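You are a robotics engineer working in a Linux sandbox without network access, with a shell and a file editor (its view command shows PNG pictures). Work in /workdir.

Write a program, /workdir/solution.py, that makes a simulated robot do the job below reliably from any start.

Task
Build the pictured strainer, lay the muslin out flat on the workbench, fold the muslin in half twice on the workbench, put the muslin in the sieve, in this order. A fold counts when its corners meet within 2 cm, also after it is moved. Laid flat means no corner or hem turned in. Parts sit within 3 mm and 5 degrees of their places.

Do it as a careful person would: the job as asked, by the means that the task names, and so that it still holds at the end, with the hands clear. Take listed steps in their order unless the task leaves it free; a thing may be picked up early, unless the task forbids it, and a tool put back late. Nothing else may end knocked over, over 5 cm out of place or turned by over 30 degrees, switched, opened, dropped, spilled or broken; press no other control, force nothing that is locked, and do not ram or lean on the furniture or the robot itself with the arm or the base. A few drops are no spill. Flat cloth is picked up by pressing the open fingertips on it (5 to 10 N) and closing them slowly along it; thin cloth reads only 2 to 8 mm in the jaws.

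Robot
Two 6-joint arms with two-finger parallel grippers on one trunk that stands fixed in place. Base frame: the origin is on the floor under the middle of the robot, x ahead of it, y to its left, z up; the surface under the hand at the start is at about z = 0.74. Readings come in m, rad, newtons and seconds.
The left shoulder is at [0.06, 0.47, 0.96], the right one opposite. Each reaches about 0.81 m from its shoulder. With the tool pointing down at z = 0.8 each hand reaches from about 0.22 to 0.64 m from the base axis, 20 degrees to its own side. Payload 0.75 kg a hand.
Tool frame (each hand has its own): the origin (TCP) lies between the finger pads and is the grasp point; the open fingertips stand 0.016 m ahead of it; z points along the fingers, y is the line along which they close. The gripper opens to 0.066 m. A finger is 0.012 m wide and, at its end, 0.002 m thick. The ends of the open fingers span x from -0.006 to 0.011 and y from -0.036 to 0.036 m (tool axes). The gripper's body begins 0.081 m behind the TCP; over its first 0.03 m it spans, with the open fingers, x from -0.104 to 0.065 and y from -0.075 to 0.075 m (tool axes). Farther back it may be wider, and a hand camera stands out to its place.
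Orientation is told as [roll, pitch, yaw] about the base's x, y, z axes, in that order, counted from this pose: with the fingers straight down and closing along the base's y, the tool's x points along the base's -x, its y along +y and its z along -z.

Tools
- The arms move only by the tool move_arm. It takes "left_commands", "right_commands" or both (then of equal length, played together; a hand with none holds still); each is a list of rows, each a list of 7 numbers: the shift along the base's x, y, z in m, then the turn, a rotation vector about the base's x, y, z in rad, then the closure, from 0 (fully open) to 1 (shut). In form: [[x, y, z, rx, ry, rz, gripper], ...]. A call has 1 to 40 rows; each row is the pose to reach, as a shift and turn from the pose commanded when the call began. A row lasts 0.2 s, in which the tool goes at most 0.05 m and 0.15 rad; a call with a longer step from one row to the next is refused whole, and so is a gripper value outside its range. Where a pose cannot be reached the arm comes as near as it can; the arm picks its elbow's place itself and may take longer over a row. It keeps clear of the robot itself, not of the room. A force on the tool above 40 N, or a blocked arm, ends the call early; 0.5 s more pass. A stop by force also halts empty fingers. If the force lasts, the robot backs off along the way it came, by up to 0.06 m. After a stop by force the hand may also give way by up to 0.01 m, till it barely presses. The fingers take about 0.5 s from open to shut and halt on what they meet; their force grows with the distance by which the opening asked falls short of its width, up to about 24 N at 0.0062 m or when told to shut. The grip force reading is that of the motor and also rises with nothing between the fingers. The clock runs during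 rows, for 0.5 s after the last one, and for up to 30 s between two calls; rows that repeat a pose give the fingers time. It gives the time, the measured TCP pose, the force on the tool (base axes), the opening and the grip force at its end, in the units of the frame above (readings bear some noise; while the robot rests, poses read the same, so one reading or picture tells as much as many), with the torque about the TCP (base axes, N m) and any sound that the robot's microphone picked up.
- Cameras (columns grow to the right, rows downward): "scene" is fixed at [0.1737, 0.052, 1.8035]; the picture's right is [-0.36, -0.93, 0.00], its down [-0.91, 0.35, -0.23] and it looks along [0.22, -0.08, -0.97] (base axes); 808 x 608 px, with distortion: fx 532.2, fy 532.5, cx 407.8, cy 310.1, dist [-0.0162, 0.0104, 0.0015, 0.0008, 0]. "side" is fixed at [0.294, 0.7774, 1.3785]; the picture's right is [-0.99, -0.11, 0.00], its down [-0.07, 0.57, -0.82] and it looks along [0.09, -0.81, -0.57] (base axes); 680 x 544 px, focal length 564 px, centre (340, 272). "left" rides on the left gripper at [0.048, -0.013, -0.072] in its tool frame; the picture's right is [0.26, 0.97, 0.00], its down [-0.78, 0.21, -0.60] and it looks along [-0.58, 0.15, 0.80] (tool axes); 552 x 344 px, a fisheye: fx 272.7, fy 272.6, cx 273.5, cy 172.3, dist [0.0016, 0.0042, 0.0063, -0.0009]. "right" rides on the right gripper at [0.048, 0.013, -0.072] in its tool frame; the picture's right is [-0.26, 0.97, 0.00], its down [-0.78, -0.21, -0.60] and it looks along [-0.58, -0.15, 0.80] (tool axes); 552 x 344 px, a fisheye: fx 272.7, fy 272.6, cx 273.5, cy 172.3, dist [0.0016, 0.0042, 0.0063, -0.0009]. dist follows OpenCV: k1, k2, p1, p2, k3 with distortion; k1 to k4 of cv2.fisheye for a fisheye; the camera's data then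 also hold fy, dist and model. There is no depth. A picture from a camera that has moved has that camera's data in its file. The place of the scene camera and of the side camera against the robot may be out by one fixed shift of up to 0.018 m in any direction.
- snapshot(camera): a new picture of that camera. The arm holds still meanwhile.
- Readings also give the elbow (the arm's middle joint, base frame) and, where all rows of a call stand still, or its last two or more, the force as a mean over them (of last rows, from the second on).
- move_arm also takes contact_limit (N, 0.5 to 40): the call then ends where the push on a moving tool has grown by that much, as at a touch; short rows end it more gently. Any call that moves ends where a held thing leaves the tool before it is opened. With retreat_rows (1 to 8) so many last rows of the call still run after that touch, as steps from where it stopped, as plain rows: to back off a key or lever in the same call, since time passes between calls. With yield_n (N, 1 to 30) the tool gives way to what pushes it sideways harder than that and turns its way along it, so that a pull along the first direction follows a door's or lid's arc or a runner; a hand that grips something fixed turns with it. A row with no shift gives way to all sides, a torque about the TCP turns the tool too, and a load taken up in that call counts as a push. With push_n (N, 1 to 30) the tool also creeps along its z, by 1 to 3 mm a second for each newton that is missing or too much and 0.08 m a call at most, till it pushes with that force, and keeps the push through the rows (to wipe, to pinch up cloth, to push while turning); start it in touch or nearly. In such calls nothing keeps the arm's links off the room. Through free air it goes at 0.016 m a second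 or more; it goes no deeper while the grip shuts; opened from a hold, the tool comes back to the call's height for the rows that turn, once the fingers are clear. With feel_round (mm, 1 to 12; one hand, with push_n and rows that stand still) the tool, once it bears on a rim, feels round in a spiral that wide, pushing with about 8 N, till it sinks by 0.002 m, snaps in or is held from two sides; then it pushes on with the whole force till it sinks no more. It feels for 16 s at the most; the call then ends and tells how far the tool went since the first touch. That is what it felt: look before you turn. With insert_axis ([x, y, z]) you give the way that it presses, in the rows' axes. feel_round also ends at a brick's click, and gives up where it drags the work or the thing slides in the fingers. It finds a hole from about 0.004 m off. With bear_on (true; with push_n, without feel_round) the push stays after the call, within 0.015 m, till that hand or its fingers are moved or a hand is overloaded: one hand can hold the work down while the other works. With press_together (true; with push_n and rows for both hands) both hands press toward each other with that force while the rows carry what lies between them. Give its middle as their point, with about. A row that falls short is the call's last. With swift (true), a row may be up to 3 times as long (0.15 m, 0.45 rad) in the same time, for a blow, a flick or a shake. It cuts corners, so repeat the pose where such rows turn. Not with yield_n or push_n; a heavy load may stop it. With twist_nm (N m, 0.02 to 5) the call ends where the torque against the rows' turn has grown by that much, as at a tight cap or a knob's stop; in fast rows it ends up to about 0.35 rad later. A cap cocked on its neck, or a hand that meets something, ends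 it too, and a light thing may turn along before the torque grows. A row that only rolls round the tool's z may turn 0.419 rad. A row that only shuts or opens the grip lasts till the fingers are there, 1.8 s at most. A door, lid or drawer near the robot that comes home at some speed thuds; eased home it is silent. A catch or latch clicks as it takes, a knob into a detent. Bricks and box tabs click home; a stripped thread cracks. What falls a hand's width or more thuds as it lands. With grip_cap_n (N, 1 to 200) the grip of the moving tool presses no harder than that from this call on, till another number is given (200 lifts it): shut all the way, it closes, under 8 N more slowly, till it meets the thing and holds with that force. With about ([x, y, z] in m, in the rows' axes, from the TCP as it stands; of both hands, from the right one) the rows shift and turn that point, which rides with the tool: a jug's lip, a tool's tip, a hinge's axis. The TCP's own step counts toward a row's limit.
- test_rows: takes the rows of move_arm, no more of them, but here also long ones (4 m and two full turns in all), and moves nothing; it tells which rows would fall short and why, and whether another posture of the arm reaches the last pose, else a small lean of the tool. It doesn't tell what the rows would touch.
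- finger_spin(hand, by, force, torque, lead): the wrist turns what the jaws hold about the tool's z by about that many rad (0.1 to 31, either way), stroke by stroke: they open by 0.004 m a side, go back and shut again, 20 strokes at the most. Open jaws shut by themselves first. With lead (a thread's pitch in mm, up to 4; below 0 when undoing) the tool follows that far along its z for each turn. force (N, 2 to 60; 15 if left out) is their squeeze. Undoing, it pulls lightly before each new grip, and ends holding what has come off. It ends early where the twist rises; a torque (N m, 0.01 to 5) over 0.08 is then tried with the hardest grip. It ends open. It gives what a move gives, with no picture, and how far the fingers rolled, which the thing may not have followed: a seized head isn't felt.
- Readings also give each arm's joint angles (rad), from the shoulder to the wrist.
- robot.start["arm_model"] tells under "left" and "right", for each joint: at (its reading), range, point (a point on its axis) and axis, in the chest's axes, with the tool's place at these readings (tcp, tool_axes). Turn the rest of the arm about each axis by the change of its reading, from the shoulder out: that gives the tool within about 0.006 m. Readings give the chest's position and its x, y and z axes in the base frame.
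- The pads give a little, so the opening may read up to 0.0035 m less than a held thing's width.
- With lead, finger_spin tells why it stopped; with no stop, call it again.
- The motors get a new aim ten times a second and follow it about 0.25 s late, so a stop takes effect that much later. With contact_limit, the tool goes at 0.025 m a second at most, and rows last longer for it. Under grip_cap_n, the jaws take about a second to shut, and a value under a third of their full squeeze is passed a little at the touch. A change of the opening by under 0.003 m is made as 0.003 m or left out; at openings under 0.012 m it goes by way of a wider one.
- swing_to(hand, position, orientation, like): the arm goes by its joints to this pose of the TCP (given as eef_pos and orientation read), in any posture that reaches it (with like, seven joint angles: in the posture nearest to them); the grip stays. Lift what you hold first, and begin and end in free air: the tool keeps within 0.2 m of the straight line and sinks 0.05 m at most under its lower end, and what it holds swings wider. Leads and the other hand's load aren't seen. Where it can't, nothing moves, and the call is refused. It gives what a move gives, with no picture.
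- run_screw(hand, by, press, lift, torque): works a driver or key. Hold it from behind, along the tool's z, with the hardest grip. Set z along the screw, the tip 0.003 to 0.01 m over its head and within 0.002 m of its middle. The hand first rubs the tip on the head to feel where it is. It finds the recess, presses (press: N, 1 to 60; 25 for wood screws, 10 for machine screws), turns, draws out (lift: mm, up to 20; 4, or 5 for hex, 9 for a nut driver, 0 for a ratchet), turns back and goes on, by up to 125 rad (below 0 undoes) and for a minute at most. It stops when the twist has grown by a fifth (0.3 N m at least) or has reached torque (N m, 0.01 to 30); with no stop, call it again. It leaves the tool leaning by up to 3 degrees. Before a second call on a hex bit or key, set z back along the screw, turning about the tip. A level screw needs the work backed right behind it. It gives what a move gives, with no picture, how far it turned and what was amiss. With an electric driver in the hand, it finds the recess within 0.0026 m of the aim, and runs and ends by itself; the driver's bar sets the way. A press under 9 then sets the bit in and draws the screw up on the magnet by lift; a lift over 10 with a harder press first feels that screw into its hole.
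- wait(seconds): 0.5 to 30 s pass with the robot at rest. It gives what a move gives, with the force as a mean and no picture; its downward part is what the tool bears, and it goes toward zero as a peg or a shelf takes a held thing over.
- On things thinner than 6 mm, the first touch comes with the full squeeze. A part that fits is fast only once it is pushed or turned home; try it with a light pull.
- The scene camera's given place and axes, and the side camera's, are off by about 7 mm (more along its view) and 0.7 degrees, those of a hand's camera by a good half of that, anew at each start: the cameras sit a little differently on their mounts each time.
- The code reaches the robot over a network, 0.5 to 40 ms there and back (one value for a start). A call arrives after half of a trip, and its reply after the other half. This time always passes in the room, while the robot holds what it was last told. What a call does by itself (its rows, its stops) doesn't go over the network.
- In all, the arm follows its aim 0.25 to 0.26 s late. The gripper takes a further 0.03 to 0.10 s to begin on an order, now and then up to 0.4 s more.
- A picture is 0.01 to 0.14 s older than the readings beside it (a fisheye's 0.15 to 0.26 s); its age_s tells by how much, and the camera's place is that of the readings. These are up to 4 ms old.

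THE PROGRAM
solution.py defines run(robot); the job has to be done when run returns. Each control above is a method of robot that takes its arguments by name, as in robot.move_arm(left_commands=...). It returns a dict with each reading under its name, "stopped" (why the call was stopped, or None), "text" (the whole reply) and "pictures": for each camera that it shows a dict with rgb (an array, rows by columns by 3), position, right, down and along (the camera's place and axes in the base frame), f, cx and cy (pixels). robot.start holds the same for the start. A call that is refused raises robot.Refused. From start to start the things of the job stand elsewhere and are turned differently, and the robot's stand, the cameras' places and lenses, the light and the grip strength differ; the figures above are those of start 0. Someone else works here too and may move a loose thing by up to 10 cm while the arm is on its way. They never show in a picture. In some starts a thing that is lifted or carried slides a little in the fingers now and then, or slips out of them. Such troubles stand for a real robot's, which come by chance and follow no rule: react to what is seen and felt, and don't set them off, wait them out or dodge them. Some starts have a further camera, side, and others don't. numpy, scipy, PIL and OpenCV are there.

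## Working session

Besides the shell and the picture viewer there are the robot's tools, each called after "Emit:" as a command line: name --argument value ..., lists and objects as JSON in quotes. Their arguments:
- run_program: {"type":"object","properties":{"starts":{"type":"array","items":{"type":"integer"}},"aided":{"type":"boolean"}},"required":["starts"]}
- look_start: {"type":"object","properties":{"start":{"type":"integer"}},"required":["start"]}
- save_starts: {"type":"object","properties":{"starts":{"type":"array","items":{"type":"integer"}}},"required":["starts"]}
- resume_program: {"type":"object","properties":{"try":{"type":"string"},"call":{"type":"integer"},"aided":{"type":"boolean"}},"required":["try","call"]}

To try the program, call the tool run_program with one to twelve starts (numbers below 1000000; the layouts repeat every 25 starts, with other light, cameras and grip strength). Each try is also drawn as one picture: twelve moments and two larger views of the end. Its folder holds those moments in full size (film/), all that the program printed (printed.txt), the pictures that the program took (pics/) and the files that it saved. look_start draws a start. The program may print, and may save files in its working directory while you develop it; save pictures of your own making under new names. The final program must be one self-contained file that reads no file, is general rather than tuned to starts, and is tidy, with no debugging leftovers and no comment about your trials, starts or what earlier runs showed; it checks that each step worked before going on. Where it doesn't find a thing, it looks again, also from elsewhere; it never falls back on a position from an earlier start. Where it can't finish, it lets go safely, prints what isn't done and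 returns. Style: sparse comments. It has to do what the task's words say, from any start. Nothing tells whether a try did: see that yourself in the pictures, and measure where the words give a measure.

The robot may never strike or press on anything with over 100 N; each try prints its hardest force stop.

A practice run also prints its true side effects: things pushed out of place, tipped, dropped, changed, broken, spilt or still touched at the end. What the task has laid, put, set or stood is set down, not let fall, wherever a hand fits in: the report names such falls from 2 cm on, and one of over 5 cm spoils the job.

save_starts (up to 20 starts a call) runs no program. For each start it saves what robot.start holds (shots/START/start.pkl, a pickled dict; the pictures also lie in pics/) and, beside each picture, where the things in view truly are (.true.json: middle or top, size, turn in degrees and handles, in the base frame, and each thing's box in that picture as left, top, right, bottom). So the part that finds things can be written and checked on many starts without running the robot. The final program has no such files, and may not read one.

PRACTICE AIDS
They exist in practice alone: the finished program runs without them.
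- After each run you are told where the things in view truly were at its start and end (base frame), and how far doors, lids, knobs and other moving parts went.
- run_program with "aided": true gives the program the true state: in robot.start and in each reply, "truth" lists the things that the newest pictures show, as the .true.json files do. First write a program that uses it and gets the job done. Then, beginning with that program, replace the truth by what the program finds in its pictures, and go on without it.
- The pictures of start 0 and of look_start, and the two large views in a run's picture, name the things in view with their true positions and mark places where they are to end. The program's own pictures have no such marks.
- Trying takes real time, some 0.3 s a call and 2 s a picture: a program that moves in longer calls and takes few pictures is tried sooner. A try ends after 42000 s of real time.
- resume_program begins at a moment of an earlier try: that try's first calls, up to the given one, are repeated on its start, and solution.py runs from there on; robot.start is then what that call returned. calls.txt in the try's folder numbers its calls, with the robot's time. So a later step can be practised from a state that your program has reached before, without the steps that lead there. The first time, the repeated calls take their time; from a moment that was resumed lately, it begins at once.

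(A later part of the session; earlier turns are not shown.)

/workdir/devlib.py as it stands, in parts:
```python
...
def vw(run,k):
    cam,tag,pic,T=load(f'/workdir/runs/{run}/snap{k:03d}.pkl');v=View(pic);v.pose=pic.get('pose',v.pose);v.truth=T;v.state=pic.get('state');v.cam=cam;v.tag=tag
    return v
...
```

```bash
cd /workdir && for s in 1 4; do echo == $s; cat runs/028_start$s/log.txt; grep -v watch runs/028_start$s/build.txt | sed -E 's/([0-9]\.[0-9])[0-9]+/\1/g; s/array//g; s/  +/ /g' | cut -c1-170; done
```

```text
== 1
end 384.8
corner (1, -1) right 0.4 52.4 0.5
 leg seen 0.9 [ 2.6 1.3 -3.3]
 leg seen 0.9 [ 1.0 -2.2 -1.4]
 socket 21 0.6 0.8 [-1.3 -1.4 -1.2] [-0.0 0.0]
 hover 22 0.9 off [ 0.3 -1.7 36.8] held [21.0 -0.6 44.3] tilt [ 0.2 -0.4] ('TRUE', ([ 0.7, -3.2, 35.5]), 1)
 hover 23 0.9 off [-1.3 0.3 29.8 ] held [21.1 -0.6 44.3] tilt [ 0.0 -0.1] ('TRUE', ([-1.5, -0.3, 28.5]), 1)
 hover 24 0.9 off [-1.3 1.0 27.7 ] held [21.1 -0.7 44.3] tilt [0.0 0.1] ('TRUE', ([-1.6, 0.7, 26.5]), 1)
 hover 25 0.8 off [-2.4 -1.0 25.5] held [20.9 -0.7 44.4] tilt [0.2 0.2] ('TRUE', ([-2.3, -2.4, 23.5]), 1)
 hover 26 0.9 off [-0.7 -0.4 31.4] held [21.1 -0.6 44.2] tilt [-0.0 0.2 ] ('TRUE', ([-1.4, -1.3, 29.5]), 1)
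 probe [-0.6 -0.5 12.5]
 down [ 0.2 -0.1 1.8]
 planted 0.9 [-2.9 0.5 -1.1] [1.3 0.7] ('TRUE', ([ 0.5, -0.2, -0.5]), 0)
corner (1, 1) left 0.6 83.5 1.1
 leg seen 0.9 [ 2.4 -0.6 -1.8]
 leg seen 0.9 [ 1.7 -2.3 -1.5]
 socket 31 0.5 0.5 [-3.7 6.6 -0.2] [-0.0 0.0]
 hover 32 0.8 off [-2.0 -0.5 33.2] held [30.6 0.6 41.6] tilt [-1.5 2.4] ('TRUE', ([-7.2, 3.9, 33.5]), 2)
 hover 33 0.8 off [ 0.6 -1.6 31.5] held [30.7 0.6 41.5] tilt [-0.1 0.2] ('TRUE', ([-2.8, 0.2, 32.5]), 1)
 hover 34 0.8 off [ 0.2 -1.0 32.4] held [30.7 0.6 41.5] tilt [-0.2 -0.0] ('TRUE', ([-3.8, 0.1, 32.5]), 1)
 hover 35 0.8 off [ 0.7 -0.8 32.6] held [30.7 0.6 41.6] tilt [-0.5 0.1 ] ('TRUE', ([-3.9, 1.1, 33.5]), 1)
 hover 36 0.8 off [-0.3 1.7 22.1] held [30.5 0.7 41.7] tilt [-0.0 -0.3] ('TRUE', ([-4.1, 3.1, 22.5]), 1)
 hover 37 0.8 off [-1.2 0.0 28.2 ] held [30.5 0.7 41.7] tilt [ 0.2 -0.1] ('TRUE', ([-4.9, 1. , 28.5]), 2)
 hover 38 0.8 off [-0.8 -0.1 29.2] held [30.5 0.6 41.7] tilt [-0.0 0.0] ('TRUE', ([-4.9, 1. , 30.5]), 1)
 probe [ 2.5 -2.0 20.7]
 socket 40 0.7 0.9 [ 1.4 -0.0 -0.7] [-0.0 -0.0]
 hover 41 0.8 off [-0.9 -0.6 44.9] held [31.9 0.4 40.6] tilt [ 1.9 -0.6] ('TRUE', ([-0.8, 0.4, 45.5]), 3)
 hover 42 0.8 off [-1.3 -1.1 30.4] held [32.0 0.4 40.5] tilt [0.2 0.0] ('TRUE', ([-2.9, 1.2, 30.5]), 1)
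 hover 43 0.9 off [ 1.1 -1.0 32.1] held [32.0 0.4 40.5] tilt [-0.0 0.3] ('TRUE', ([-0.9, 1.4, 32.5]), 1)
 hover 44 0.9 off [-0.3 -0.8 30.6] held [32.0 0.4 40.5] tilt [-0.0 0.1] ('TRUE', ([-2.9, 1.2, 30.5]), 1)
 probe [ 2.2 -1.4 18.1]
 socket 46 0.5 0.7 [-0.7 -0.3 -0.1 ] [-0.0 -0.0]
 hover 47 0.8 off [ 2.9 -1.1 43.5] held [30.1 0.4 41.8] tilt [-2.9 1.5] ('TRUE', ([-3. , 2.2, 44.5]), 2)
 hover 48 0.8 off [ 1.2 -1.2 32.4 ] held [30.2 0.4 41.7] tilt [-0.2 0.2] ('TRUE', ([-1.8, 0.3, 33.5]), 1)
 hover 49 0.8 off [ 0.1 0.0 33.6] held [30.2 0.4 41.7] tilt [-0.2 0.1] ('TRUE', ([-2.9, 1.2, 34.5]), 1)
 probe [ 4.1 -2.1 21.7]
 socket 51 0.6 0.7 [-0.0 1.0 -0.7] [-0.0 -0.0]
 hover 52 0.8 off [-0.3 -0.9 45.8 ] held [30.1 0.5 41.8] tilt [-0.3 0.2 ] ('TRUE', ([-4. , 2.1, 45.5]), 1)
 hover 53 0.8 off [ 0.5 -0.1 34.6] held [30.2 0.4 41.7] tilt [-0.1 0.1] ('TRUE', ([-3. , 2.2, 35.5]), 1)
 probe [ 2.3 -1.5 21.4]
 socket 55 0.6 0.4 [-3.6 2.7 -0.8] [0.1 0.2]
 hover 56 0.8 off [-0.1 1.0 49.0] held [32.4 0.6 40.0] tilt [ 2.5 -1.9] ('TRUE', ([-4.2, 4.1, 48.5]), 4)
 hover 57 0.8 off [-1.8 0.4 26.8 ] held [32.3 0.6 40.1] tilt [ 0.3 -0.2 ] ('TRUE', ([-8.3, 5.8, 26.5]), 2)
 hover 58 0.8 off [-0.5 -1.0 28.9] held [32.3 0.6 40.1] tilt [ 0.4 -0.0] ('TRUE', ([-7.2, 3.9, 28.5]), 2)
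 hover 59 0.9 off [ 1.2 -2.2 36.0] held [32.4 0.6 40.0] tilt [-0.3 0.3] ('TRUE', ([-6.2, 3.9, 36.5]), 1)
 hover 60 0.8 off [-1.1 -0.7 28.9] held [32.3 0.6 40.1] tilt [ 0.1 -0.0] ('TRUE', ([-8.2, 4.8, 29.5]), 1)
 hover 61 0.9 off [ 1.1 -1.0 32.6] held [32.4 0.6 40.0] tilt [-0.1 0.1] ('TRUE', ([-5.2, 4. , 32.5]), 1)
 hover 62 0.8 off [ 1.5 0.0 30.8] held [32.4 0.6 40.0] tilt [-0.2 0.0] ('TRUE', ([-5.3, 5. , 30.5]), 1)
 probe [ 1.8 0.0 21.7]
 socket 64 0.5 0.8 [-0.1 -4.1 -0.4] [-0.1 -0.2]
 hover 65 0.8 off [ 1.5 2.3 48.2] held [32.9 0.6 39.6] tilt [ 0.1 -0.0] ('TRUE', ([-5.1, 3. , 48.5]), 1)
 hover 66 0.9 off [ 1.4 -0.7 34.3] held [32.9 0.6 39.6 ] tilt [-0.1 0.2] ('TRUE', ([-5.8, -0. , 34.5]), 1)
 hover 67 0.8 off [ 0.4 0.3 33.3] held [32.9 0.6 39.6] tilt [-0.2 0.2] ('TRUE', ([-6.9, 0.9, 33.5]), 1)
 probe [ 2.5 -1.1 21.5]
 socket 69 0.6 0.7 [ 3.0 -0.0 -0.3] [-0.0 0.0 ]
 hover 70 0.8 off [-0.1 -0.6 47.5] held [33.7 0.4 38.8] tilt [ 0.8 -0.4] ('TRUE', ([-2.8, 0.2, 48.5]), 2)
 hover 71 0.8 off [ 2.0 -1.4 35.9] held [33.7 0.5 38.8] tilt [-0.6 0.4] ('TRUE', ([-2.8, 0.2, 36.5]), 1)
 hover 72 0.8 off [-0.8 1.2 27.4] held [33.6 0.5 38.9] tilt [ 0.2 -0.1] ('TRUE', ([-4. , 2.1, 27.5]), 1)
 hover 73 0.9 off [ 0.3 -0.9 32.1] held [33.7 0.5 38.8] tilt [-0.1 0.0] ('TRUE', ([-3.8, 0.1, 32.5]), 1)
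 hover 74 0.9 off [ 0.5 -0.5 29.9] held [33.7 0.5 38.8] tilt [-0.1 -0.0] ('TRUE', ([-3.8, 0.1, 30.5]), 1)
 probe [ 4.0 -3.0 21.1]
 socket 76 0.7 0.9 [ 2.8 -0.6 -0.1] [-0.0 0.0]
 hover 77 0.7 off [-0.6 -0.5 47.6] held [35.1 -0.0 37.8 ] tilt [-0.4 0.7] ('TRUE', ([-0.8, 0.4, 48.5]), 2)
 hover 78 0.9 off [ 3.0 -1.7 28.9] held [32.4 0.3 39.7] tilt [-1.8 0.8] ('TRUE', ([ 0.3, -0.5, 29.5]), 1)
 hover 79 0.8 off [ 0.2 1.2 28.3] held [32.5 0.3 39.7] tilt [ 0.1 -0.1] ('TRUE', ([-0.9, 1.4, 29.5]), 1)
 hover 80 0.9 off [ 1.3 0.8 33.0] held [32.4 0.3 39.7 ] tilt [-0.3 0.2] ('TRUE', ([ 0.1, 1.5, 33.5]), 1)
 hover 81 0.8 off [-0.8 -1.3 28.9] held [32.4 0.3 39.7] tilt [-0.0 -0.0] ('TRUE', ([-1.7, -0.7, 29.5]), 1)
 hover 82 0.9 off [-1.8 0.5 26.7 ] held [32.4 0.3 39.7] tilt [ 0.3 -0.3] ('TRUE', ([-1.8, 0.3, 27.5]), 1)
 hover 83 0.9 off [-0.2 0.0 31.7 ] held [32.4 0.3 39.7] tilt [-0.1 -0.0 ] ('TRUE', ([-1.8, 0.3, 32.5]), 1)
 probe [-0.5 0.9 10.1]
 down [ 1.4 -0.7 2.3]
 planted 0.9 [ 1.5 0.4 -3.5] [-0.3 0.1] ('TRUE', ([0.2, 0.5, 0.5]), 0)
corner (-1, -1) right 0.2 232.1 0.1
 leg seen 0.9 [ 1.2 0.4 -2.6]
 leg seen 0.9 [ 0.7 -2.0 -1.5]
 socket 88 0.8 1.0 [ 4.4 -8.9 -0.9] [-0.1 -0.0]
 hover 89 0.9 off [ 1.2 -1.0 42.3] held [10.1 0.2 48.7] tilt [-1.2 -3.0] ('TRUE', ([ 0.2, -4.5, 40.5]), 2)
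 hover 90 0.9 off [ 0.3 -0.7 27.8] held [10.2 0.3 48.5] tilt [ 0.0 -0.0] ('TRUE', ([ 0.8, -0.4, 26.5]), 2)
 hover 91 0.9 off [ 0.8 -0.3 30.8] held [10.1 0.2 48.6] tilt [-0.2 -0.0] ('TRUE', ([ 0.8, -0.4, 29.5]), 1)
 hover 92 0.9 off [-1.4 -0.8 30.8] held [10.1 0.2 48.6 ] tilt [0.2 0.1 ] ('TRUE', ([-1.1, -1.6, 29.5]), 2)
 hover 93 0.9 off [ 1.1 -0.5 31.6] held [10.1 0.2 48.6 ] tilt [-0.2 -0.1] ('TRUE', ([ 0.8, -0.4, 30.5]), 1)
 hover 94 0.8 off [ 2.8 2.6 30.4] held [ 7.8 -0.4 49.1] tilt [-1.0 -0.2] ('TRUE', ([ 1.6, 2.7, 29.5]), 0)
 hover 95 0.9 off [-0.0 0.5 31.1] held [ 7.9 -0.3 49.0] tilt [-0.1 -0.0] ('TRUE', ([-0.3, 0.5, 29.5]), 1)
 probe [ 0.8 0.8 11.9]
 down [0.8 0.7 2.5 ]
 planted 0.9 [-0.3 0.5 2.1 ] [-0.0 0.0] ('TRUE', ([-0.1, -1.5, -0.5]), 0)
corner (-1, 1) left 0.1 272.0 0.1
 leg seen 0.8 [ 1.0 -4.1 -0.4]
 leg seen 0.9 [ 0.8 -1.5 -1.4]
 socket 100 0.6 0.8 [ 0.1 2.8 -0.5] [-0.1 0.1]
 hover 101 0.7 off [ 2.7 -3.3 28.2] held [ 2.1 1.7 53.5 ] tilt [-3.3 2.2] ('TRUE', ([-3.4, -1.1, 35.5]), 2)
 hover 102 0.4 off [ 2.5 -1.6 32.5 ] held [ 0.9 1.8 57.7] tilt [-1.0 1.1] ('TRUE', ([-1.5, 0.1, 44.5]), 2)
 hover 103 0.5 off [-0.4 1.8 28.7] held [ 0.7 1.9 57.7] tilt [-0.0 -0.4] ('TRUE', ([-3.6, 1.9, 40.5]), 4)
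 hover 104 0.5 off [ 0.7 -1.6 33.0] held [ 0.8 1.6 58.0] tilt [-0.1 0.8] ('TRUE', ([-1.4, -0.9, 45.5]), 3)
 hover 105 0.5 off [ 2.0 0.1 32.5] held [ 0.7 2.1 58.0] tilt [-0.5 -0.2] ('TRUE', ([-1.5, 0.1, 44.5]), 3)
 hover 106 0.5 off [-2.1 0.7 29.2] held [ 0.6 1.9 57.9] tilt [ 0.5 -0.1] ('TRUE', ([-3.6, 0.9, 41.5]), 4)
 hover 107 0.5 off [ 1.5 -1.8 33.1] held [ 0.9 1.6 57.8] tilt [-0.1 0.7] ('TRUE', ([-0.4, -0.8, 44.5]), 3)
 probe [ 0.4 -0.7 13.7]
 down [ 1.7 -2.4 9.3]
 planted 0.6 [ -3.3 6.6 -26.8] [-2.6 -0.2] ('TRUE', ([ 37. , 53.6, -58.5]), 90)
relocate 0.6 0.9 [ 0.6 -1.4] [ 0.1 -0.8]
sieve 0.9 left 0.5 [0. 0.1 0.0] 0 315.4
 seen 0.7 [-9.7 10.0 1.8 ] [-0.1 -0.1 -0.6]
 seen 0.5 [ 0.7 -1.4 -0.8] [-0.1 0.0 0.2 ]
 width 0.0
 end ('TRUE', ([ 0., 0., 135.]), 0, 0.0, [0.8, 0.9]) [(([ 0.5, -0.2, -0.5]), 0), (([ 0.1, 1.5, -0.5]), 0), (([-0.2, -0.5, -0.5]), 0), (([ 37. , 53.6, -58.5]), 90)]
== 4
end 286.1
corner (1, -1) left 0.5 52.0 0.7
 leg seen 0.9 [ 1.9 1.3 -0.8]
 leg seen 0.9 [ 2.7 0.3 -0.9]
 socket 21 0.8 1.0 [ 1.2 -0.2 0.1] [ 0.0 -0.0]
 hover 22 0.9 off [ 0.1 1.9 38.2] held [22.9 1.2 41.7] tilt [-1.3 0.3] ('TRUE', ([-1. , -0.1, 36.5]), 2)
 hover 23 0.8 off [ 1.6 0.4 33.0] held [23.0 1.1 41.0] tilt [0.1 0.2] ('TRUE', ([ 2. , -1.3, 30.5]), 0)
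 hover 24 0.9 off [-0.3 1.1 30.2] held [23.2 1.0 40.4] tilt [ 0.4 -0.2] ('TRUE', ([-0. , -1.2, 27.5]), 1)
 hover 25 0.8 off [ 0.8 -0.9 34.5] held [23.0 1.1 40.7] tilt [-0.7 0.2 ] ('TRUE', ([-0.1, -3.2, 31.5]), 1)
 hover 26 0.8 off [ 0.0 -0.6 31.1] held [23.1 1.1 40.8] tilt [-0.0 0.2] ('TRUE', ([-0.1, -3.2, 28.5]), 1)
 probe [ 2.3 -0.2 21.5]
 socket 28 0.7 0.9 [-0.6 1.6 -0.0] [-0.0 -0.0]
 hover 29 0.9 off [ 0.4 2.6 36.3] held [24.6 0.7 39.8] tilt [ 2.8 -1.6] ('TRUE', ([ 3. , -0.4, 33.5]), 3)
 hover 30 0.9 off [-2.2 -3.3 31.2] held [24.7 0.8 40.0] tilt [ 0.0 -0.0] ('TRUE', ([-3.2, -4. , 28.5]), 1)
 hover 31 0.9 off [ 0.0 -1.3 33.3] held [24.6 0.7 40.0] tilt [0.0 0.2] ('TRUE', ([-1.1, -2.1, 30.5]), 1)
 hover 32 0.9 off [-1.2 -2.1 32.1] held [24.7 0.8 40.0] tilt [-0.2 0.1] ('TRUE', ([-2.1, -3.1, 29.5]), 1)
 hover 33 0.8 off [-1.5 -0.4 28.4] held [24.7 0.7 40.0] tilt [ 0.0 -0.1] ('TRUE', ([-2. , -1.1, 25.5]), 1)
 hover 34 0.8 off [ 0.2 -0.6 30.2] held [24.7 0.7 40.0] tilt [-0.1 -0.1] ('TRUE', ([-0. , -1.2, 27.5]), 1)
 probe [ 1.6 -0.9 16.7]
 socket 36 0.7 0.8 [-2.5 2.2 -0.2] [-0.0 -0.0]
 hover 37 0.8 off [ 1.7 0.5 45.8] held [25.2 0.6 39.9] tilt [ 0.8 -0.0] ('TRUE', ([ 0.1, 0.8, 43.5]), 1)
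 hover 38 0.9 off [-0.6 0.3 31.6 ] held [25.4 0.5 39.7] tilt [ 0.2 -0.2] ('TRUE', ([-2.9, 1. , 28.5]), 1)
 hover 39 0.8 off [-1.2 0.5 29.4] held [25.3 0.6 39.5] tilt [ 0.1 -0.1] ('TRUE', ([-2.9, 1. , 26.5]), 0)
 hover 40 0.8 off [ 0.3 -0.9 33.9] held [25.4 0.6 39.8] tilt [-0.5 0.2] ('TRUE', ([-2. , -0.1, 31.5]), 1)
 hover 41 0.8 off [-1.6 0.9 26.7] held [25.2 0.6 39.2] tilt [ 0.3 -0.3] ('TRUE', ([-2.9, 1. , 23.5]), 1)
 hover 42 0.8 off [ 1.4 -1.4 32.8] held [25.4 0.6 39.8 ] tilt [-0.3 0.3] ('TRUE', ([-1. , -0.1, 30.5]), 1)
 hover 43 0.9 off [ 0.3 0.0 31.2] held [25.5 0.5 39.6] tilt [ 0.0 -0.0] ('TRUE', ([-1.9, 0.9, 28.5]), 1)
 probe [ 0.3 -0.0 12.6]
 down [ 1.2 -0.8 2.6]
 planted 0.9 [ 1.4 -1.7 -0.0] [0.0 0.5] ('TRUE', ([ 0. , -0.2, 0.5]), 0)
corner (1, 1) left 0.1 125.1 0.0
 leg seen 0.8 [-0.7 1.5 0.1]
 leg seen 0.7 [2.0 0.6 0.3]
 socket 48 0.8 0.9 [ 1.4 -0.2 -0.4] [-0.0 0.0]
 hover 49 0.9 off [-0.1 -0.0 42.3] held [13.9 0.4 47.0] tilt [ 2.5 -1.2] ('TRUE', ([ 3.2, -0.1, 39.5]), 3)
 hover 50 0.9 off [ 1.6 -1.6 33.2] held [14.1 0.4 46.2] tilt [0.1 0.1 ] ('TRUE', ([ 2.2, -0.1, 29.5]), 1)
 hover 51 0.9 off [ 1.2 -1.9 32.8] held [14.2 0.3 45.9 ] tilt [-0.2 0.0] ('TRUE', ([ 1.2, -0. , 29.5]), 1)
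 hover 52 0.9 off [ 1.9 -1.7 32.6 ] held [14.2 0.3 45.4] tilt [-0.2 0.1] ('TRUE', ([ 2.2, -0.1, 28.5]), 1)
 hover 53 0.9 off [-3.1 0.6 29.1] held [14.1 0.3 44.1] tilt [ 0.7 -0.1] ('TRUE', ([-1.7, 2.1, 23.5]), 1)
 hover 54 0.9 off [ 2.2 -0.6 32.4] held [14.2 0.2 45.2] tilt [-0.4 0.4] ('TRUE', ([ 2.3, 0.9, 28.5]), 1)
 hover 55 0.9 off [ 2.0 -0.6 30.9] held [14.2 0.3 45.7] tilt [-0.2 -0.1] ('TRUE', ([ 2.3, 0.9, 27.5]), 1)
 probe [ 3.0 -2.5 21.9]
 socket 57 0.7 0.9 [-0.5 -0.9 -0.3] [-0.0 -0.0]
 hover 58 0.7 off [-1.2 2.6 36.5] held [15.8 0.1 47.0] tilt [-0.5 0.0] ('TRUE', ([ 1.3, 2. , 34.5]), 4)
 hover 59 0.9 off [ 0.5 -0.4 33.6] held [16.3 0.2 46.1] tilt [ 3.2 -1.1] ('TRUE', ([ 3.1, -1.1, 30.5]), 4)
 hover 60 0.9 off [-1.2 -0.0 29.0] held [16.3 0.3 45.3] tilt [ 0.2 -0.0] ('TRUE', ([-1.8, 0.1, 25.5]), 1)
 hover 61 0.9 off [ 0.2 -1.2 31.5] held [16.5 0.2 44.7] tilt [0.3 0.0] ('TRUE', ([ 0.1, -1. , 27.5]), 1)
 hover 62 0.9 off [-0.8 -0.6 29.4] held [16.6 0.1 44.4] tilt [-0.0 -0.0] ('TRUE', ([-0.8, 0.1, 25.5]), 1)
 hover 63 0.9 off [ 1.5 0.2 31.0] held [16.5 0.1 44.8] tilt [-0.2 -0.0] ('TRUE', ([ 1.2, -0. , 27.5]), 1)
 hover 64 0.9 off [ 0.8 -0.8 31.0] held [16.5 0.2 45.0] tilt [-0.2 0.2] ('TRUE', ([ 0.2, 0. , 27.5]), 0)
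 probe [ 2.1 -0.8 21.7 ]
 socket 66 0.7 0.9 [ 0.3 -0.0 0.0] [-0.0 -0.0 ]
 hover 67 0.9 off [-1.8 0.1 37.8] held [16.7 0.2 45.1] tilt [ 0.6 -0.4] ('TRUE', ([-0.8, 0.1, 34.5]), 1)
 hover 68 1.0 off [ 1.3 0.2 31.1] held [16.8 0.2 45.5] tilt [-0.1 -0.1] ('TRUE', ([ 1.2, -0. , 28.5]), 1)
 hover 69 0.9 off [ 1.0 -0.0 31.4] held [16.8 0.2 45.3] tilt [-0.0 0.0] ('TRUE', ([ 1.2, -0. , 28.5]), 1)
 hover 70 0.9 off [ 0.4 -0.9 31.4 ] held [16.9 0.2 45.1] tilt [-0.2 0.0] ('TRUE', ([ 0.1, -1. , 28.5]), 1)
 hover 71 0.9 off [-0.3 -0.9 30.8 ] held [16.9 0.2 44.8] tilt [0.0 0.0] ('TRUE', ([ 0.2, 0. , 27.5]), 1)
 hover 72 0.9 off [-0.0 0.2 31.3] held [16.9 0.2 44.6] tilt [-0.0 0.1] ('TRUE', ([ 0.3, 1. , 27.5]), 1)
 probe [ 0.2 -0.2 12.3]
 down [ 0.8 -0.5 3.4]
 planted 0.8 [ 1.2 -3.5 -2.4] [-1.7 0.2] ('TRUE', ([ 1.3, 1. , -0.5]), 0)
corner (-1, -1) left 0.1 198.0 0.1
 leg seen 0.8 [ 3.3 -0.2 -0.6]
 leg seen 0.8 [ 1.9 0.5 -0.7]
 socket 77 0.7 0.9 [-1.0 -3.0 -0.1] [ 0.0 -0.0]
 hover 78 0.7 off [-0.1 -1.0 35.0] held [ 1.0 0.0 50.4] tilt [0.0 2.4] ('TRUE', ([-1.1, 2. , 34.5]), 1)
 hover 79 0.7 off [ 1.8 -2.9 30.0] held [-0.2 0.4 54.9 ] tilt [-1.4 2.2] ('TRUE', ([-1.3, -1. , 34.5]), 1)
 hover 80 0.5 off [ 0.1 -2.5 26.0 ] held [-1.4 0.7 59.3] tilt [-0.0 -0.1] ('TRUE', ([-1.3, -2. , 34.5]), 3)
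 hover 81 0.5 off [ 0.2 -2.9 30.7] held [-2.7 0.0 61.7] tilt [0.1 0.9] ('TRUE', ([-1.3, -1. , 41.5]), 3)
 hover 82 0.5 off [ 0.3 0.8 30.9] held [-2.6 0.3 61.0 ] tilt [-0.1 -0.1] ('TRUE', ([-1.1, 2. , 41.5]), 4)
 probe [ 0.6 -0.5 13.3]
 down [ 1.4 -2.0 10.7]
 planted 0.7 [ 5.1 -2.3 -24.9] [-5.9 4.1] ('TRUE', ([-68.1, 60.6, -6.5]), 0)
corner (-1, 1) left 0.1 227.0 0.0
 leg seen 0.7 [ 1.0 1.2 -1.0]
 leg seen 0.9 [ 2.0 0.1 -2.0]
 socket 87 0.7 0.8 [-2.1 1.4 -1.2] [-0.0 0.0]
 hover 88 0.8 off [ 1.6 0.0 39.0] held [ 9.7 0.3 49.5] tilt [-1.9 1.7] ('TRUE', ([-3.8, 4.4, 36.5]), 2)
 hover 89 0.9 off [ 0.6 0.7 33.1] held [10.2 0.0 47.0 ] tilt [ 0.4 -0.3] ('TRUE', ([-1.9, 2.3, 28.5]), 1)
 hover 90 0.9 off [ 1.6 -0.7 27.2] held [ 9.5 0.5 49.4] tilt [-0.6 0.3] ('TRUE', ([-1.9, 2.3, 24.5]), 1)
 hover 91 0.8 off [-0.5 -0.1 29.3] held [ 9.5 0.5 49.6] tilt [ 0.2 -0.0] ('TRUE', ([-2.9, 2.4, 27.5]), 1)
 probe [ 2.8 -1.4 15.0]
 down [ 2.6 -1.0 8.1]
 planted 0.8 [ 0.2 -0.9 6.1] [-0.5 0.5] ('TRUE', ([-1. , 0.3, 0.5]), 0)
relocate 0.7 0.9 [ 0.0 -1.3] [-0.2 -0.3]
sieve 0.9 left 0.0 [0. 0.1 0.0] 0 255.5
 seen 0.7 [ 1.1 -0.3 -0.8] [-0.5 -0.0 -0.0]
 seen 0.6 [ 5.0 1.2 -0.6 ] [-0.1 -0.1 -0.2]
 width 0.0
 end ('TRUE', ([ -1.1, -0.9, 135. ]), 0, 0.0, [0.8, 0.9]) [(([-0. , -1.2, -0.5]), 0), (([ 0.2, 0. , -0.5]), 0), (([175. , -1.2, -0.5]), 0), (([-1. , 0.3, -0.5]), 0)]
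```

```bash
cd /workdir && cat devlib.py | head -60; sed -n 1,177p src/edges.py | grep -n "^def \|^class \|    def " ; for s in 3 7 6 8 10 12; do echo -n "$s: "; awk '/^corner/{printf "\n  %s %s: ",substr($4,1,1),$5} /hover/{printf "h"} /probe/{printf "P "} /planted/{printf "ok%s",$2} /^sieve/{printf "\n  sieve "} /watch/{printf "w"}' runs/028_start$s/build.txt; echo; done
```

```text
import sys,pickle,glob,json,cv2,numpy as np
from show import *
np.set_printoptions(linewidth=200,suppress=True,precision=4)
for _f in ('edges','arm','reach','parts','calib','cloth','job'): exec(open(f'/workdir/src/{_f}.py').read())
def truth0(s):
    return json.load(open(f'/workdir/shots/{s%25}/pics/000_scene.true.json'))['things']
def named(T): return {t['name']:t for t in T[::-1]}
def overlay(v,items,scale=2,box=None):
    im=cv2.resize(v.rgb[...,::-1],None,fx=scale,fy=scale,interpolation=cv2.INTER_CUBIC)
    for px,col in items:
        for p in px:
            if np.all(np.abs(p)<3000): cv2.circle(im,(int((p[0]+.5)*scale*8-4),int((p[1]+.5)*scale*8-4)),8,col,-1,cv2.LINE_AA,3)
    if box is not None:
        x0,y0,x1,y1=[int(b*scale) for b in box];im=im[max(y0,0):y1,max(x0,0):x1]
    return im
def vw(run,k):
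    cam,tag,pic,T=load(f'/workdir/runs/{run}/snap{k:03d}.pkl');v=View(pic);v.pose=pic.get('pose',v.pose);v.truth=T;v.state=pic.get('state');v.cam=cam;v.tag=tag
    return v
def gauge(st,T=None):
    s=named(T or []).get('drip stand',st['known']['drip stand']) if T is not None else st['known']['drip stand']
    return st['stand']@inv(level([*s['centre'][:2],np.radians(s['yaw']+90)],BOARD))
6:class Outline:
9:    def __init__(self, points, along, out, kind):
15:    def __len__(self):
18:    def __getitem__(self, keep):
21:    def moved(self, T):
25:    def join(parts):
29:def circle(centre, radius, kind, n=24):
35:def line(a, b, out, kind, n=20):
40:def quarter(k):
44:def square(half, z, kind, trim=0.0, n=20):
49:def shade(view):
56:def trace(view, T, outline):
66:def response(view, px, n, kind, offsets):
70:    def colour(shift):
84:def match(view, T, outline, reach, hidden=None):
104:def misfit(view, T, found):
109:def nudge(x):
113:def solve(residual, x, sigma, weight, scale, rounds=4):
125:def refine(sights, x, sigma, reaches=(5, 3, 2)):
133:        def residual(y):
141:def sweep(view, poses, outline, hidden=None):
169:def fingers(view):
3: 
  r 0.64: hhP ok0.91
  l 0.52: hhhhhP hhP hhhhP hhhhP hhhhhP hhP ok0.91
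  r 0.28: hhhhP ok0.88
  l 0.1: hhhP ok0.95
  sieve wwwww
7: 
  r 0.52: hhhhhP ok0.87
  l 0.4: hhhP hhhP hhhhhP hhhhP ok0.97
  r 0.22: hhhhP ok0.87
  l 0.1: hhhhP ok0.9
  sieve wwwww
6: 
  r 0.46: hhP ok0.92
  l 0.46: hhhhP ok0.93
  r 0.1: hhhhhhhP ok0.84
  l 0.1: hhP ok0.85
  sieve wwww
8: 
  r 0.46: hhhhP hhhP ok0.9
  l 0.46: hhhhhP ok0.84
  r 0.34: hhhhP hhhhhhhP hhP ok0.9
  l 0.1: hhhhP ok0.87
  sieve wwwwww
10: 
  l 0.52: hhhhhP hhhhhhP hhhhhhhP hhhP ok0.83
  l 0.16: hhhhP ok0.83
  r 0.28: hhP ok0.81
  l 0.1: hhhhhP ok0.88
  sieve wwwww
12: 
  r 0.46: hhP ok0.93
  l 0.46: hhhP ok0.92
  r 0.16: hhhhhhP ok0.9
  l 0.1: hhP ok0.88
  sieve wwwwwww
```

```bash
cd /workdir && cat > t30.py <<'E'
from devlib import *
ims=[]
for run,ks in (('028_start1',(31,33,46,49)),('028_start1',(21,26,100,103))):
    for k in ks:
        v=vw(run,k);im=v.rgb[...,::-1].copy();cv2.putText(im,str(k),(5,20),0,.7,(0,0,255),2);ims.append(im[:,60:490])
cv2.imwrite('v/a.png',np.vstack([np.hstack(ims[:4]),np.hstack(ims[4:])]))
E
python3 t30.py; sed -n '/def see_socket/,/def things/p;/def align_leg/,/def legs/p' src_v2/build.py
```

```text
    def see_socket(self, view, corner, hidden, span):
        """Where the hand's camera has a socket's floor, or None."""
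        grid = [(span, 0.002), (span, 0.002), FIXED, FIXED, FIXED, (4 * span, 0.012)]
        stand, seen = settle_on(view, STAND_EDGES, self.job.stand, LEVEL, grid, self.behind_legs(view, hidden))
        if seen > 0.4:
            self.job.stand, span = level(flat(stand), BOARD), 0.001
        else:
            stand = self.job.stand
        floor = frame(np.eye(3), apply(stand, [corner[0] * SOCKET, corner[1] * SOCKET, SOCKET_FLOOR]))
        floor, seen = settle_on(view, RING, floor, [0.003] * 2 + [1e-5] * 4, [(span, 0.0005)] * 2 + [FIXED] * 4, hidden, (3, 2))
        return floor[:3, 3] if seen > 0.35 else None, seen

    def things(self, but=None):
    def align_leg(self, arm, held, corner):
        """Brings the held leg plumb over a socket; gives its pose in the hand and the pose it is to have."""
        for k in range(8):
            view = self.rig.look(arm)
            if arm.width < 0.014:
                return None
            held, seen = self.see_held_leg(view, arm, held)
            floor, sure = self.see_socket(view, corner, cover(view, leg_hull(arm.pose @ held), fingers(view)), 0.006 if k else 0.012)
            if floor is None or seen < 0.4:
                trace_build('  lost', seen, sure)
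                return None
            leg = plumb(arm.pose @ held, floor)
            off = (arm.pose @ held)[:3, 3] - floor
            trace_build('  hover', view.number, round(seen, 2), round(sure, 2), 'off', off * 1000, 'held', held[:3, 3] * 1000, 'tilt', np.degrees((arm.pose @ held)[:2, 2]), dev_leg(self, view, corner))
            if k == 7 or (norm(off[:2]) < 0.0006 + 0.0001 * k and DEPTH + 0.002 < off[2] < DEPTH + 0.013 and norm((arm.pose @ held)[:2, 2]) < 0.02):
                return held, leg
            self.rig.ease_down(arm, shifted(leg, (DEPTH + 0.008) * UP) @ inv(held))

    def plant_leg(self, arm, held, corner, turn):
        rig = self.rig
        leg = plumb(frame(rotz(turn), np.zeros(3)) @ arm.pose @ held, self.socket(corner))
        clear = BOARD + 0.065 - (arm.pose @ held)[2, 3]
        rig.go(arm, shifted(arm.pose, clear * UP), shifted(leg, 0.06 * UP) @ inv(held), shifted(leg, (DEPTH + 0.016) * UP) @ inv(held), step=0.04)
        for aside in (0.0, 0.0, 0.001, -0.001, 0.0, 0.002, -0.002):
            aligned = self.align_leg(arm, held, corner)
            if aligned is None:
                return False
            held, leg = aligned
            leg = shifted(leg, aside * at(toward(arm.bearing(arm.p)), 0.0))
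            rig.go(arm, shifted(leg, (DEPTH - 0.011) * UP) @ inv(held), step=0.004, gain=0)
            off = (arm.pose @ held)[:3, 3] - leg[:3, 3]
            trace_build('  probe', off * 1000)
            if off[2] < DEPTH - 0.007:
                break
            rig.go(arm, shifted(leg, (DEPTH + 0.016) * UP) @ inv(held), step=0.01)
        else:
            return False
        rig.go(arm, shifted(leg, -0.001 * UP) @ inv(held), step=0.005, gain=0)
        trace_build('  down', ((arm.pose @ held)[:3, 3] - leg[:3, 3]) * 1000)
        rig.jaws({arm: 0.026}, 2)
        rig.jaws({arm: 0.046})
        rig.go(arm, shifted(arm.pose, (BOARD + LEG + 0.03 - arm.p[2]) * UP))
        view = rig.look(arm)
        T, seen = fit_leg(view, leg, 0.0, (0.004, 0.004), 0.025, (0.06, 0.06), DEPTH)
        trace_build('  planted', round(seen, 2), (T[:3, 3] - leg[:3, 3]) * 1000, np.degrees(T[:2, 2]), dev_leg(self, view, corner))
        self.planted.append(corner)
        return True

    def legs(self):
```

View /workdir/v/a.png

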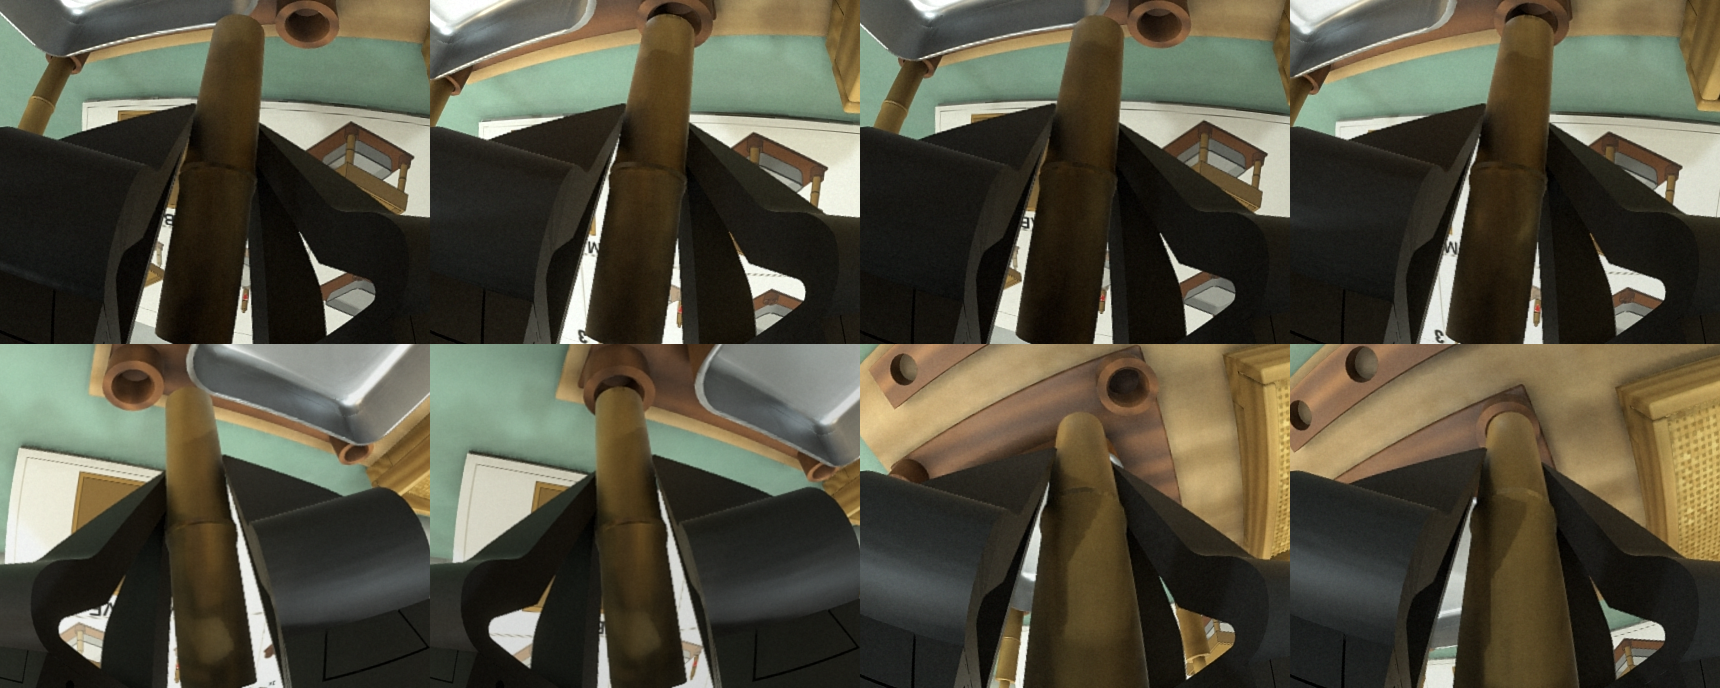

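```bash
cd /workdir && for d in runs/025_*; do echo -n "$d: "; awk '/^corner/{printf " | %s %s: ",substr($4,1,1),$5} /hover/{printf "h"} /lost/{printf "L"} /probe/{printf "P "} /planted/{printf "ok"} ' $d/build.txt; echo; done; for d in $(ls -d runs/01[3-9]_* runs/02[0-4]_*); do if grep -q hover $d/log.txt 2>/dev/null; then echo -n "$d: "; awk '/^corner/{printf " | %s %s: ",substr($4,1,1),$5} /hover/{printf "h"} /lost/{printf "L"} /probe/{printf "P "} /planted/{printf "ok"} ' $d/log.txt; echo; fi; done | tail -14; sed -n 49,177p src/edges.py
```

```text
runs/025_start0:  | r 0.5: hhhhhP hhP ok | l 0.26: hhhP hhP ok | r 0.18: hhhP ok | l 0.1: hhhhhP ok
runs/025_start1:  | r 0.58: L
runs/025_start10:  | l 0.66: hhhhhhP ok | l 0.18: hhhhhhP ok | l 0.1: hhhhhhhP hhhhP ok | l 0.1: hhhP ok
runs/025_start11:  | l 0.5: hhhhhP ok | l 0.1: hhhhP ok | l 0.1: hhP ok | l 0.1: hhhhhhhhP ok
runs/025_start2:  | l 0.58: hhhhhhhP ok | l 0.26: hhhhhP ok | l 0.1: hhhhhhhhP ok | l 0.1: hhhP ok
runs/025_start3:  | r 0.74: hhhhP hhhL
runs/025_start4:  | l 0.66: hhhhhP ok | l 0.18: hhhhhP ok | l 0.1: hhhhhhhP ok | l 0.1: hhL
runs/025_start7:  | r 0.66: hhhhP hhhP hhhhhhhhP L
runs/017_start2:  | l 0.36: hhhhhP ok | l 0.06: hhhhP hhhP ok | l 0.0: hhhhhP ok | l 0.0: hhhP ok
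runs/017_start3:  | r 0.6: hhhhhP ok | l 0.51: hhhP hhhP ok | r 0.15: hhhP ok | l 0.0: hhhhhP ok
runs/018_start1:  | r 0.48: hhhhhP hhhhhP hhhhhP hhhhhP hhhhP ok | l 0.66: hhhP ok | r 0.12: hhhhhP hhP ok | l 0.0: hhhhhP ok
runs/018_start10:  | l 0.51: hhhhhP ok | l 0.0: hhhhhP ok | l 0.0: hhhhhP ok | l 0.0: hhhhhP ok
runs/018_start14:  | l 0.33: hhhhhP ok | l 0.0: hhhhhP ok | l 0.0: hhhP ok | l 0.0: hhhhhP ok
runs/018_start6:  | r 0.33: hhhhhP hhhhhP ok | l 0.27: hhhhhP ok | r 0.0: hhhhhP ok | l 0.0: hhhhP ok
runs/018_start8:  | r 0.48: hhhhP hhhhhP hhhhhP hhhhhP hhhhhP ok | l 0.36: hhhP ok | l 0.27: hhhhP ok | l 0.0: hhhhhP ok
runs/018_start9:  | r 0.12: hhhP ok | l 0.39: hhhhhP hhhhhP hhhhhP ok | r 0.0: hhP ok | l 0.0: hhhhhP ok
runs/022_start11:  | l 0.5: hhhhP ok | l 0.1: hhhP ok | l 0.1: hhhhhhhP ok | l 0.1: hhhhP ok
runs/022_start13:  | l 0.5: hhhhP ok | l 0.1: hhhhhhP ok | l 0.1: hhhhP ok | l 0.1: hhhP ok
runs/022_start16:  | l 0.42: hhhhhhP hhhP ok | l 0.1: hhhP ok | l 0.1: hhhhP ok | l 0.1: hhhhP ok
runs/022_start24:  | r 0.66: hhhhhhP ok | l 0.26: hhhhhP ok | l 0.18: hhhhhP ok | l 0.1: hhP ok
runs/022_start5:  | l 0.5: hhhhhhP ok | l 0.1: hhP ok | l 0.1: hhhP ok | l 0.1: hhhP ok
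runs/022_start8:  | r 0.58: hhhhP hhP hhhhhP ok | l 0.5: hhhhhP ok | r 0.34: hhhP hhhhhP ok | l 0.1: hhhhhhhhP ok
def shade(view):
    """The picture in smoothed log colour, so that edges count alike in light and shadow."""
    if not hasattr(view, 'log'):
        view.log = np.log(cv2.GaussianBlur(view.rgb.astype(np.float32), (0, 0), 0.7) + 24)
    return view.log


def trace(view, T, outline):
    """Pixels and outward picture normals of an outline whose pose in the camera is T."""
    q = apply(T, outline.points)
    px = view.lens(q)
    t = unit(view.lens(q + 1e-3 * outline.along @ T[:3, :3].T) - px)
    n = t[:, ::-1] * [1, -1]
    side = np.sum((view.lens(q + 1e-3 * outline.out @ T[:3, :3].T) - px) * n, -1)
    return px, n * np.where(side < 0, -1, 1)[:, None], view.inside(px, 3) & (q[:, 2] > 0.01)


def response(view, px, n, kind, offsets):
    """How well each offset along the normals looks like the edge's kind."""
    t = n[:, ::-1] * [1, -1]

    def colour(shift):
        where = px[:, None] + (offsets + shift)[None, :, None] * n[:, None]
        return sum(sample(shade(view), where + s * t[:, None]) for s in (-1.0, 0.0, 1.0)) / 3

    step = colour(1.0) - colour(-1.0)
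    out = np.where((kind == RISE)[:, None], step[..., :2].mean(-1),
                   np.sqrt(np.mean(step ** 2, -1) + 4 * np.var(step, -1)))
    if np.any(kind == RIDGE):
        mid = colour(0.0)[..., 1:].mean(-1)
        ridge = mid - 0.5 * (colour(-2.2) + colour(2.2))[..., 1:].mean(-1)
        out = np.where((kind == RIDGE)[:, None], ridge, out)
    return np.maximum(out, 0.0)


def match(view, T, outline, reach, hidden=None):
    """Nearest edges in the picture: the kept model points, their pixels, normals and weights."""
    px, n, ok = trace(view, T, outline)
    if hidden is not None:
        ok &= sample(hidden, px[None])[0] == 0
    if not ok.any():
        return outline.points[ok], px[ok], n[ok], np.zeros(0)
    outline, px, n = outline[ok], px[ok], n[ok]
    offsets = np.arange(-reach - 0.5, reach + 0.51, 0.5)
    r = response(view, px, n, outline.kind, offsets)
    peak = (r[:, 1:-1] >= r[:, :-2]) & (r[:, 1:-1] >= r[:, 2:])
    best = 1 + np.argmax(np.sqrt(r[:, 1:-1]) * peak * np.exp(-0.4 * (offsets[1:-1] / reach) ** 2), 1)
    i = np.arange(len(px))
    a, b, c = r[i, best - 1], r[i, best], r[i, best + 1]
    shift = offsets[best] + 0.25 * np.clip((c - a) / np.maximum(2 * b - a - c, 1e-6), -1, 1)
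    weight = np.clip((b - 0.02) / 0.1, 0, 1) * peak.any(1)
    ok = weight > 0
    return outline.points[ok], (px + shift[:, None] * n)[ok], n[ok], weight[ok]


def misfit(view, T, found):
    points, px, n, _ = found
    return np.sum((view.lens(apply(T, points)) - px) * n, -1)


def nudge(x):
    return frame(rot(x[3:6]), x[:3])


def solve(residual, x, sigma, weight, scale, rounds=4):
    """Robust Gauss-Newton steps with a prior of spread sigma about zero; gives x and its covariance."""
    x, prior = np.array(x, float), np.diag(1 / np.asarray(sigma, float) ** 2)
    for _ in range(rounds):
        r = residual(x)
        J = np.stack([(residual(x + d) - r) / 1e-6 for d in np.eye(len(x)) * 1e-6], -1)
        w = weight / (1 + (r / scale) ** 2) ** 2
        H = J.T @ (J * w[:, None]) + prior
        x -= np.linalg.solve(H, J.T @ (w * r) + prior @ x)
    return x, inv(H)


def refine(sights, x, sigma, reaches=(5, 3, 2)):
    """Fits x to edges. A sight is (view, outline, hidden mask, function of x giving the outline's pose in the camera).

    Gives x, its covariance, and for each sight the matches that agree with the fit.
    """
    for reach in reaches:
        found = [match(view, pose(x), outline, reach, hidden) for view, outline, hidden, pose in sights]

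        def residual(y):
            return np.concatenate([misfit(s[0], s[3](y), f) for s, f in zip(sights, found)])

        x, cov = solve(residual, x, sigma, np.concatenate([f[3] for f in found]), 0.4 * reach + 0.2, 3)
    good = [np.abs(misfit(s[0], s[3](x), f)) < 1.0 for s, f in zip(sights, found)]
    return x, cov, [tuple(a[g] for a in f) for f, g in zip(found, good)]


def sweep(view, poses, outline, hidden=None):
    """Edge scores of an outline for many poses in the camera."""
    if not hasattr(view, 'slopes'):
        soft = cv2.GaussianBlur(shade(view), (0, 0), 1.3)
        grey = soft[..., :2].mean(-1)
        blue = soft[..., 1:].mean(-1)
        ridge = cv2.GaussianBlur(np.maximum(blue - cv2.GaussianBlur(blue, (0, 0), 2.5), 0), (0, 0), 0.8)
        layers = (grey, soft[..., 0] - soft[..., 1], soft[..., 2] - soft[..., 1])
        view.slopes = np.dstack([cv2.Sobel(c, -1, *d) / 4 for c in layers for d in ((1, 0), (0, 1))] + [ridge])
    slopes = view.slopes if hidden is None else view.slopes * (hidden == 0)[..., None]
    slopes = [np.ascontiguousarray(slopes[..., :4]), np.ascontiguousarray(slopes[..., 4:])]
    scores = []
    for k in range(0, len(poses), 500):
        T = np.asarray(poses[k:k + 500])
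        turn = T[:, :3, :3].transpose(0, 2, 1)
        q = outline.points @ turn + T[:, None, :3, 3]
        px = view.lens(q)
        n = unit(view.lens(q + 1e-3 * outline.along @ turn) - px)[..., ::-1] * [1, -1]
        n *= np.sign(np.sum((view.lens(q + 1e-3 * outline.out @ turn) - px) * n, -1))[..., None]
        s = np.dstack([sample(layer, px, cv2.BORDER_CONSTANT) for layer in slopes])
        sx, sy, nx, ny = s[..., 0:6:2], s[..., 1:6:2], n[..., :1], n[..., 1:]
        across, lengthwise = sx * nx + sy * ny, np.abs(sx * ny - sy * nx)
        r = np.where(outline.kind == RISE, across[..., 0] - 0.5 * lengthwise[..., 0], norm(across) - norm(lengthwise))
        r = np.where(outline.kind == RIDGE, 1.5 * s[..., 6], r)
        scores.append(np.clip(r, -0.03, 0.12).mean(1))
    return np.concatenate(scores)


def fingers(view):
    """Mask of the black, colourless parts of the robot in a picture."""
    rgb = cv2.GaussianBlur(view.rgb, (0, 0), 1.0).astype(np.float32)
    top = rgb.max(-1)
    dark = ((top < 85) & (rgb[..., 0] - rgb[..., 2] < 4 + 0.12 * top)).astype(np.uint8)
    labels, n = ndimage.label(cv2.morphologyEx(dark, cv2.MORPH_OPEN, np.ones((3, 3), np.uint8)))
    big = np.bincount(labels.ravel()) > 2500
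    big[0] = False
    return cv2.dilate(big[labels].astype(np.uint8), np.ones((9, 9), np.uint8))
```

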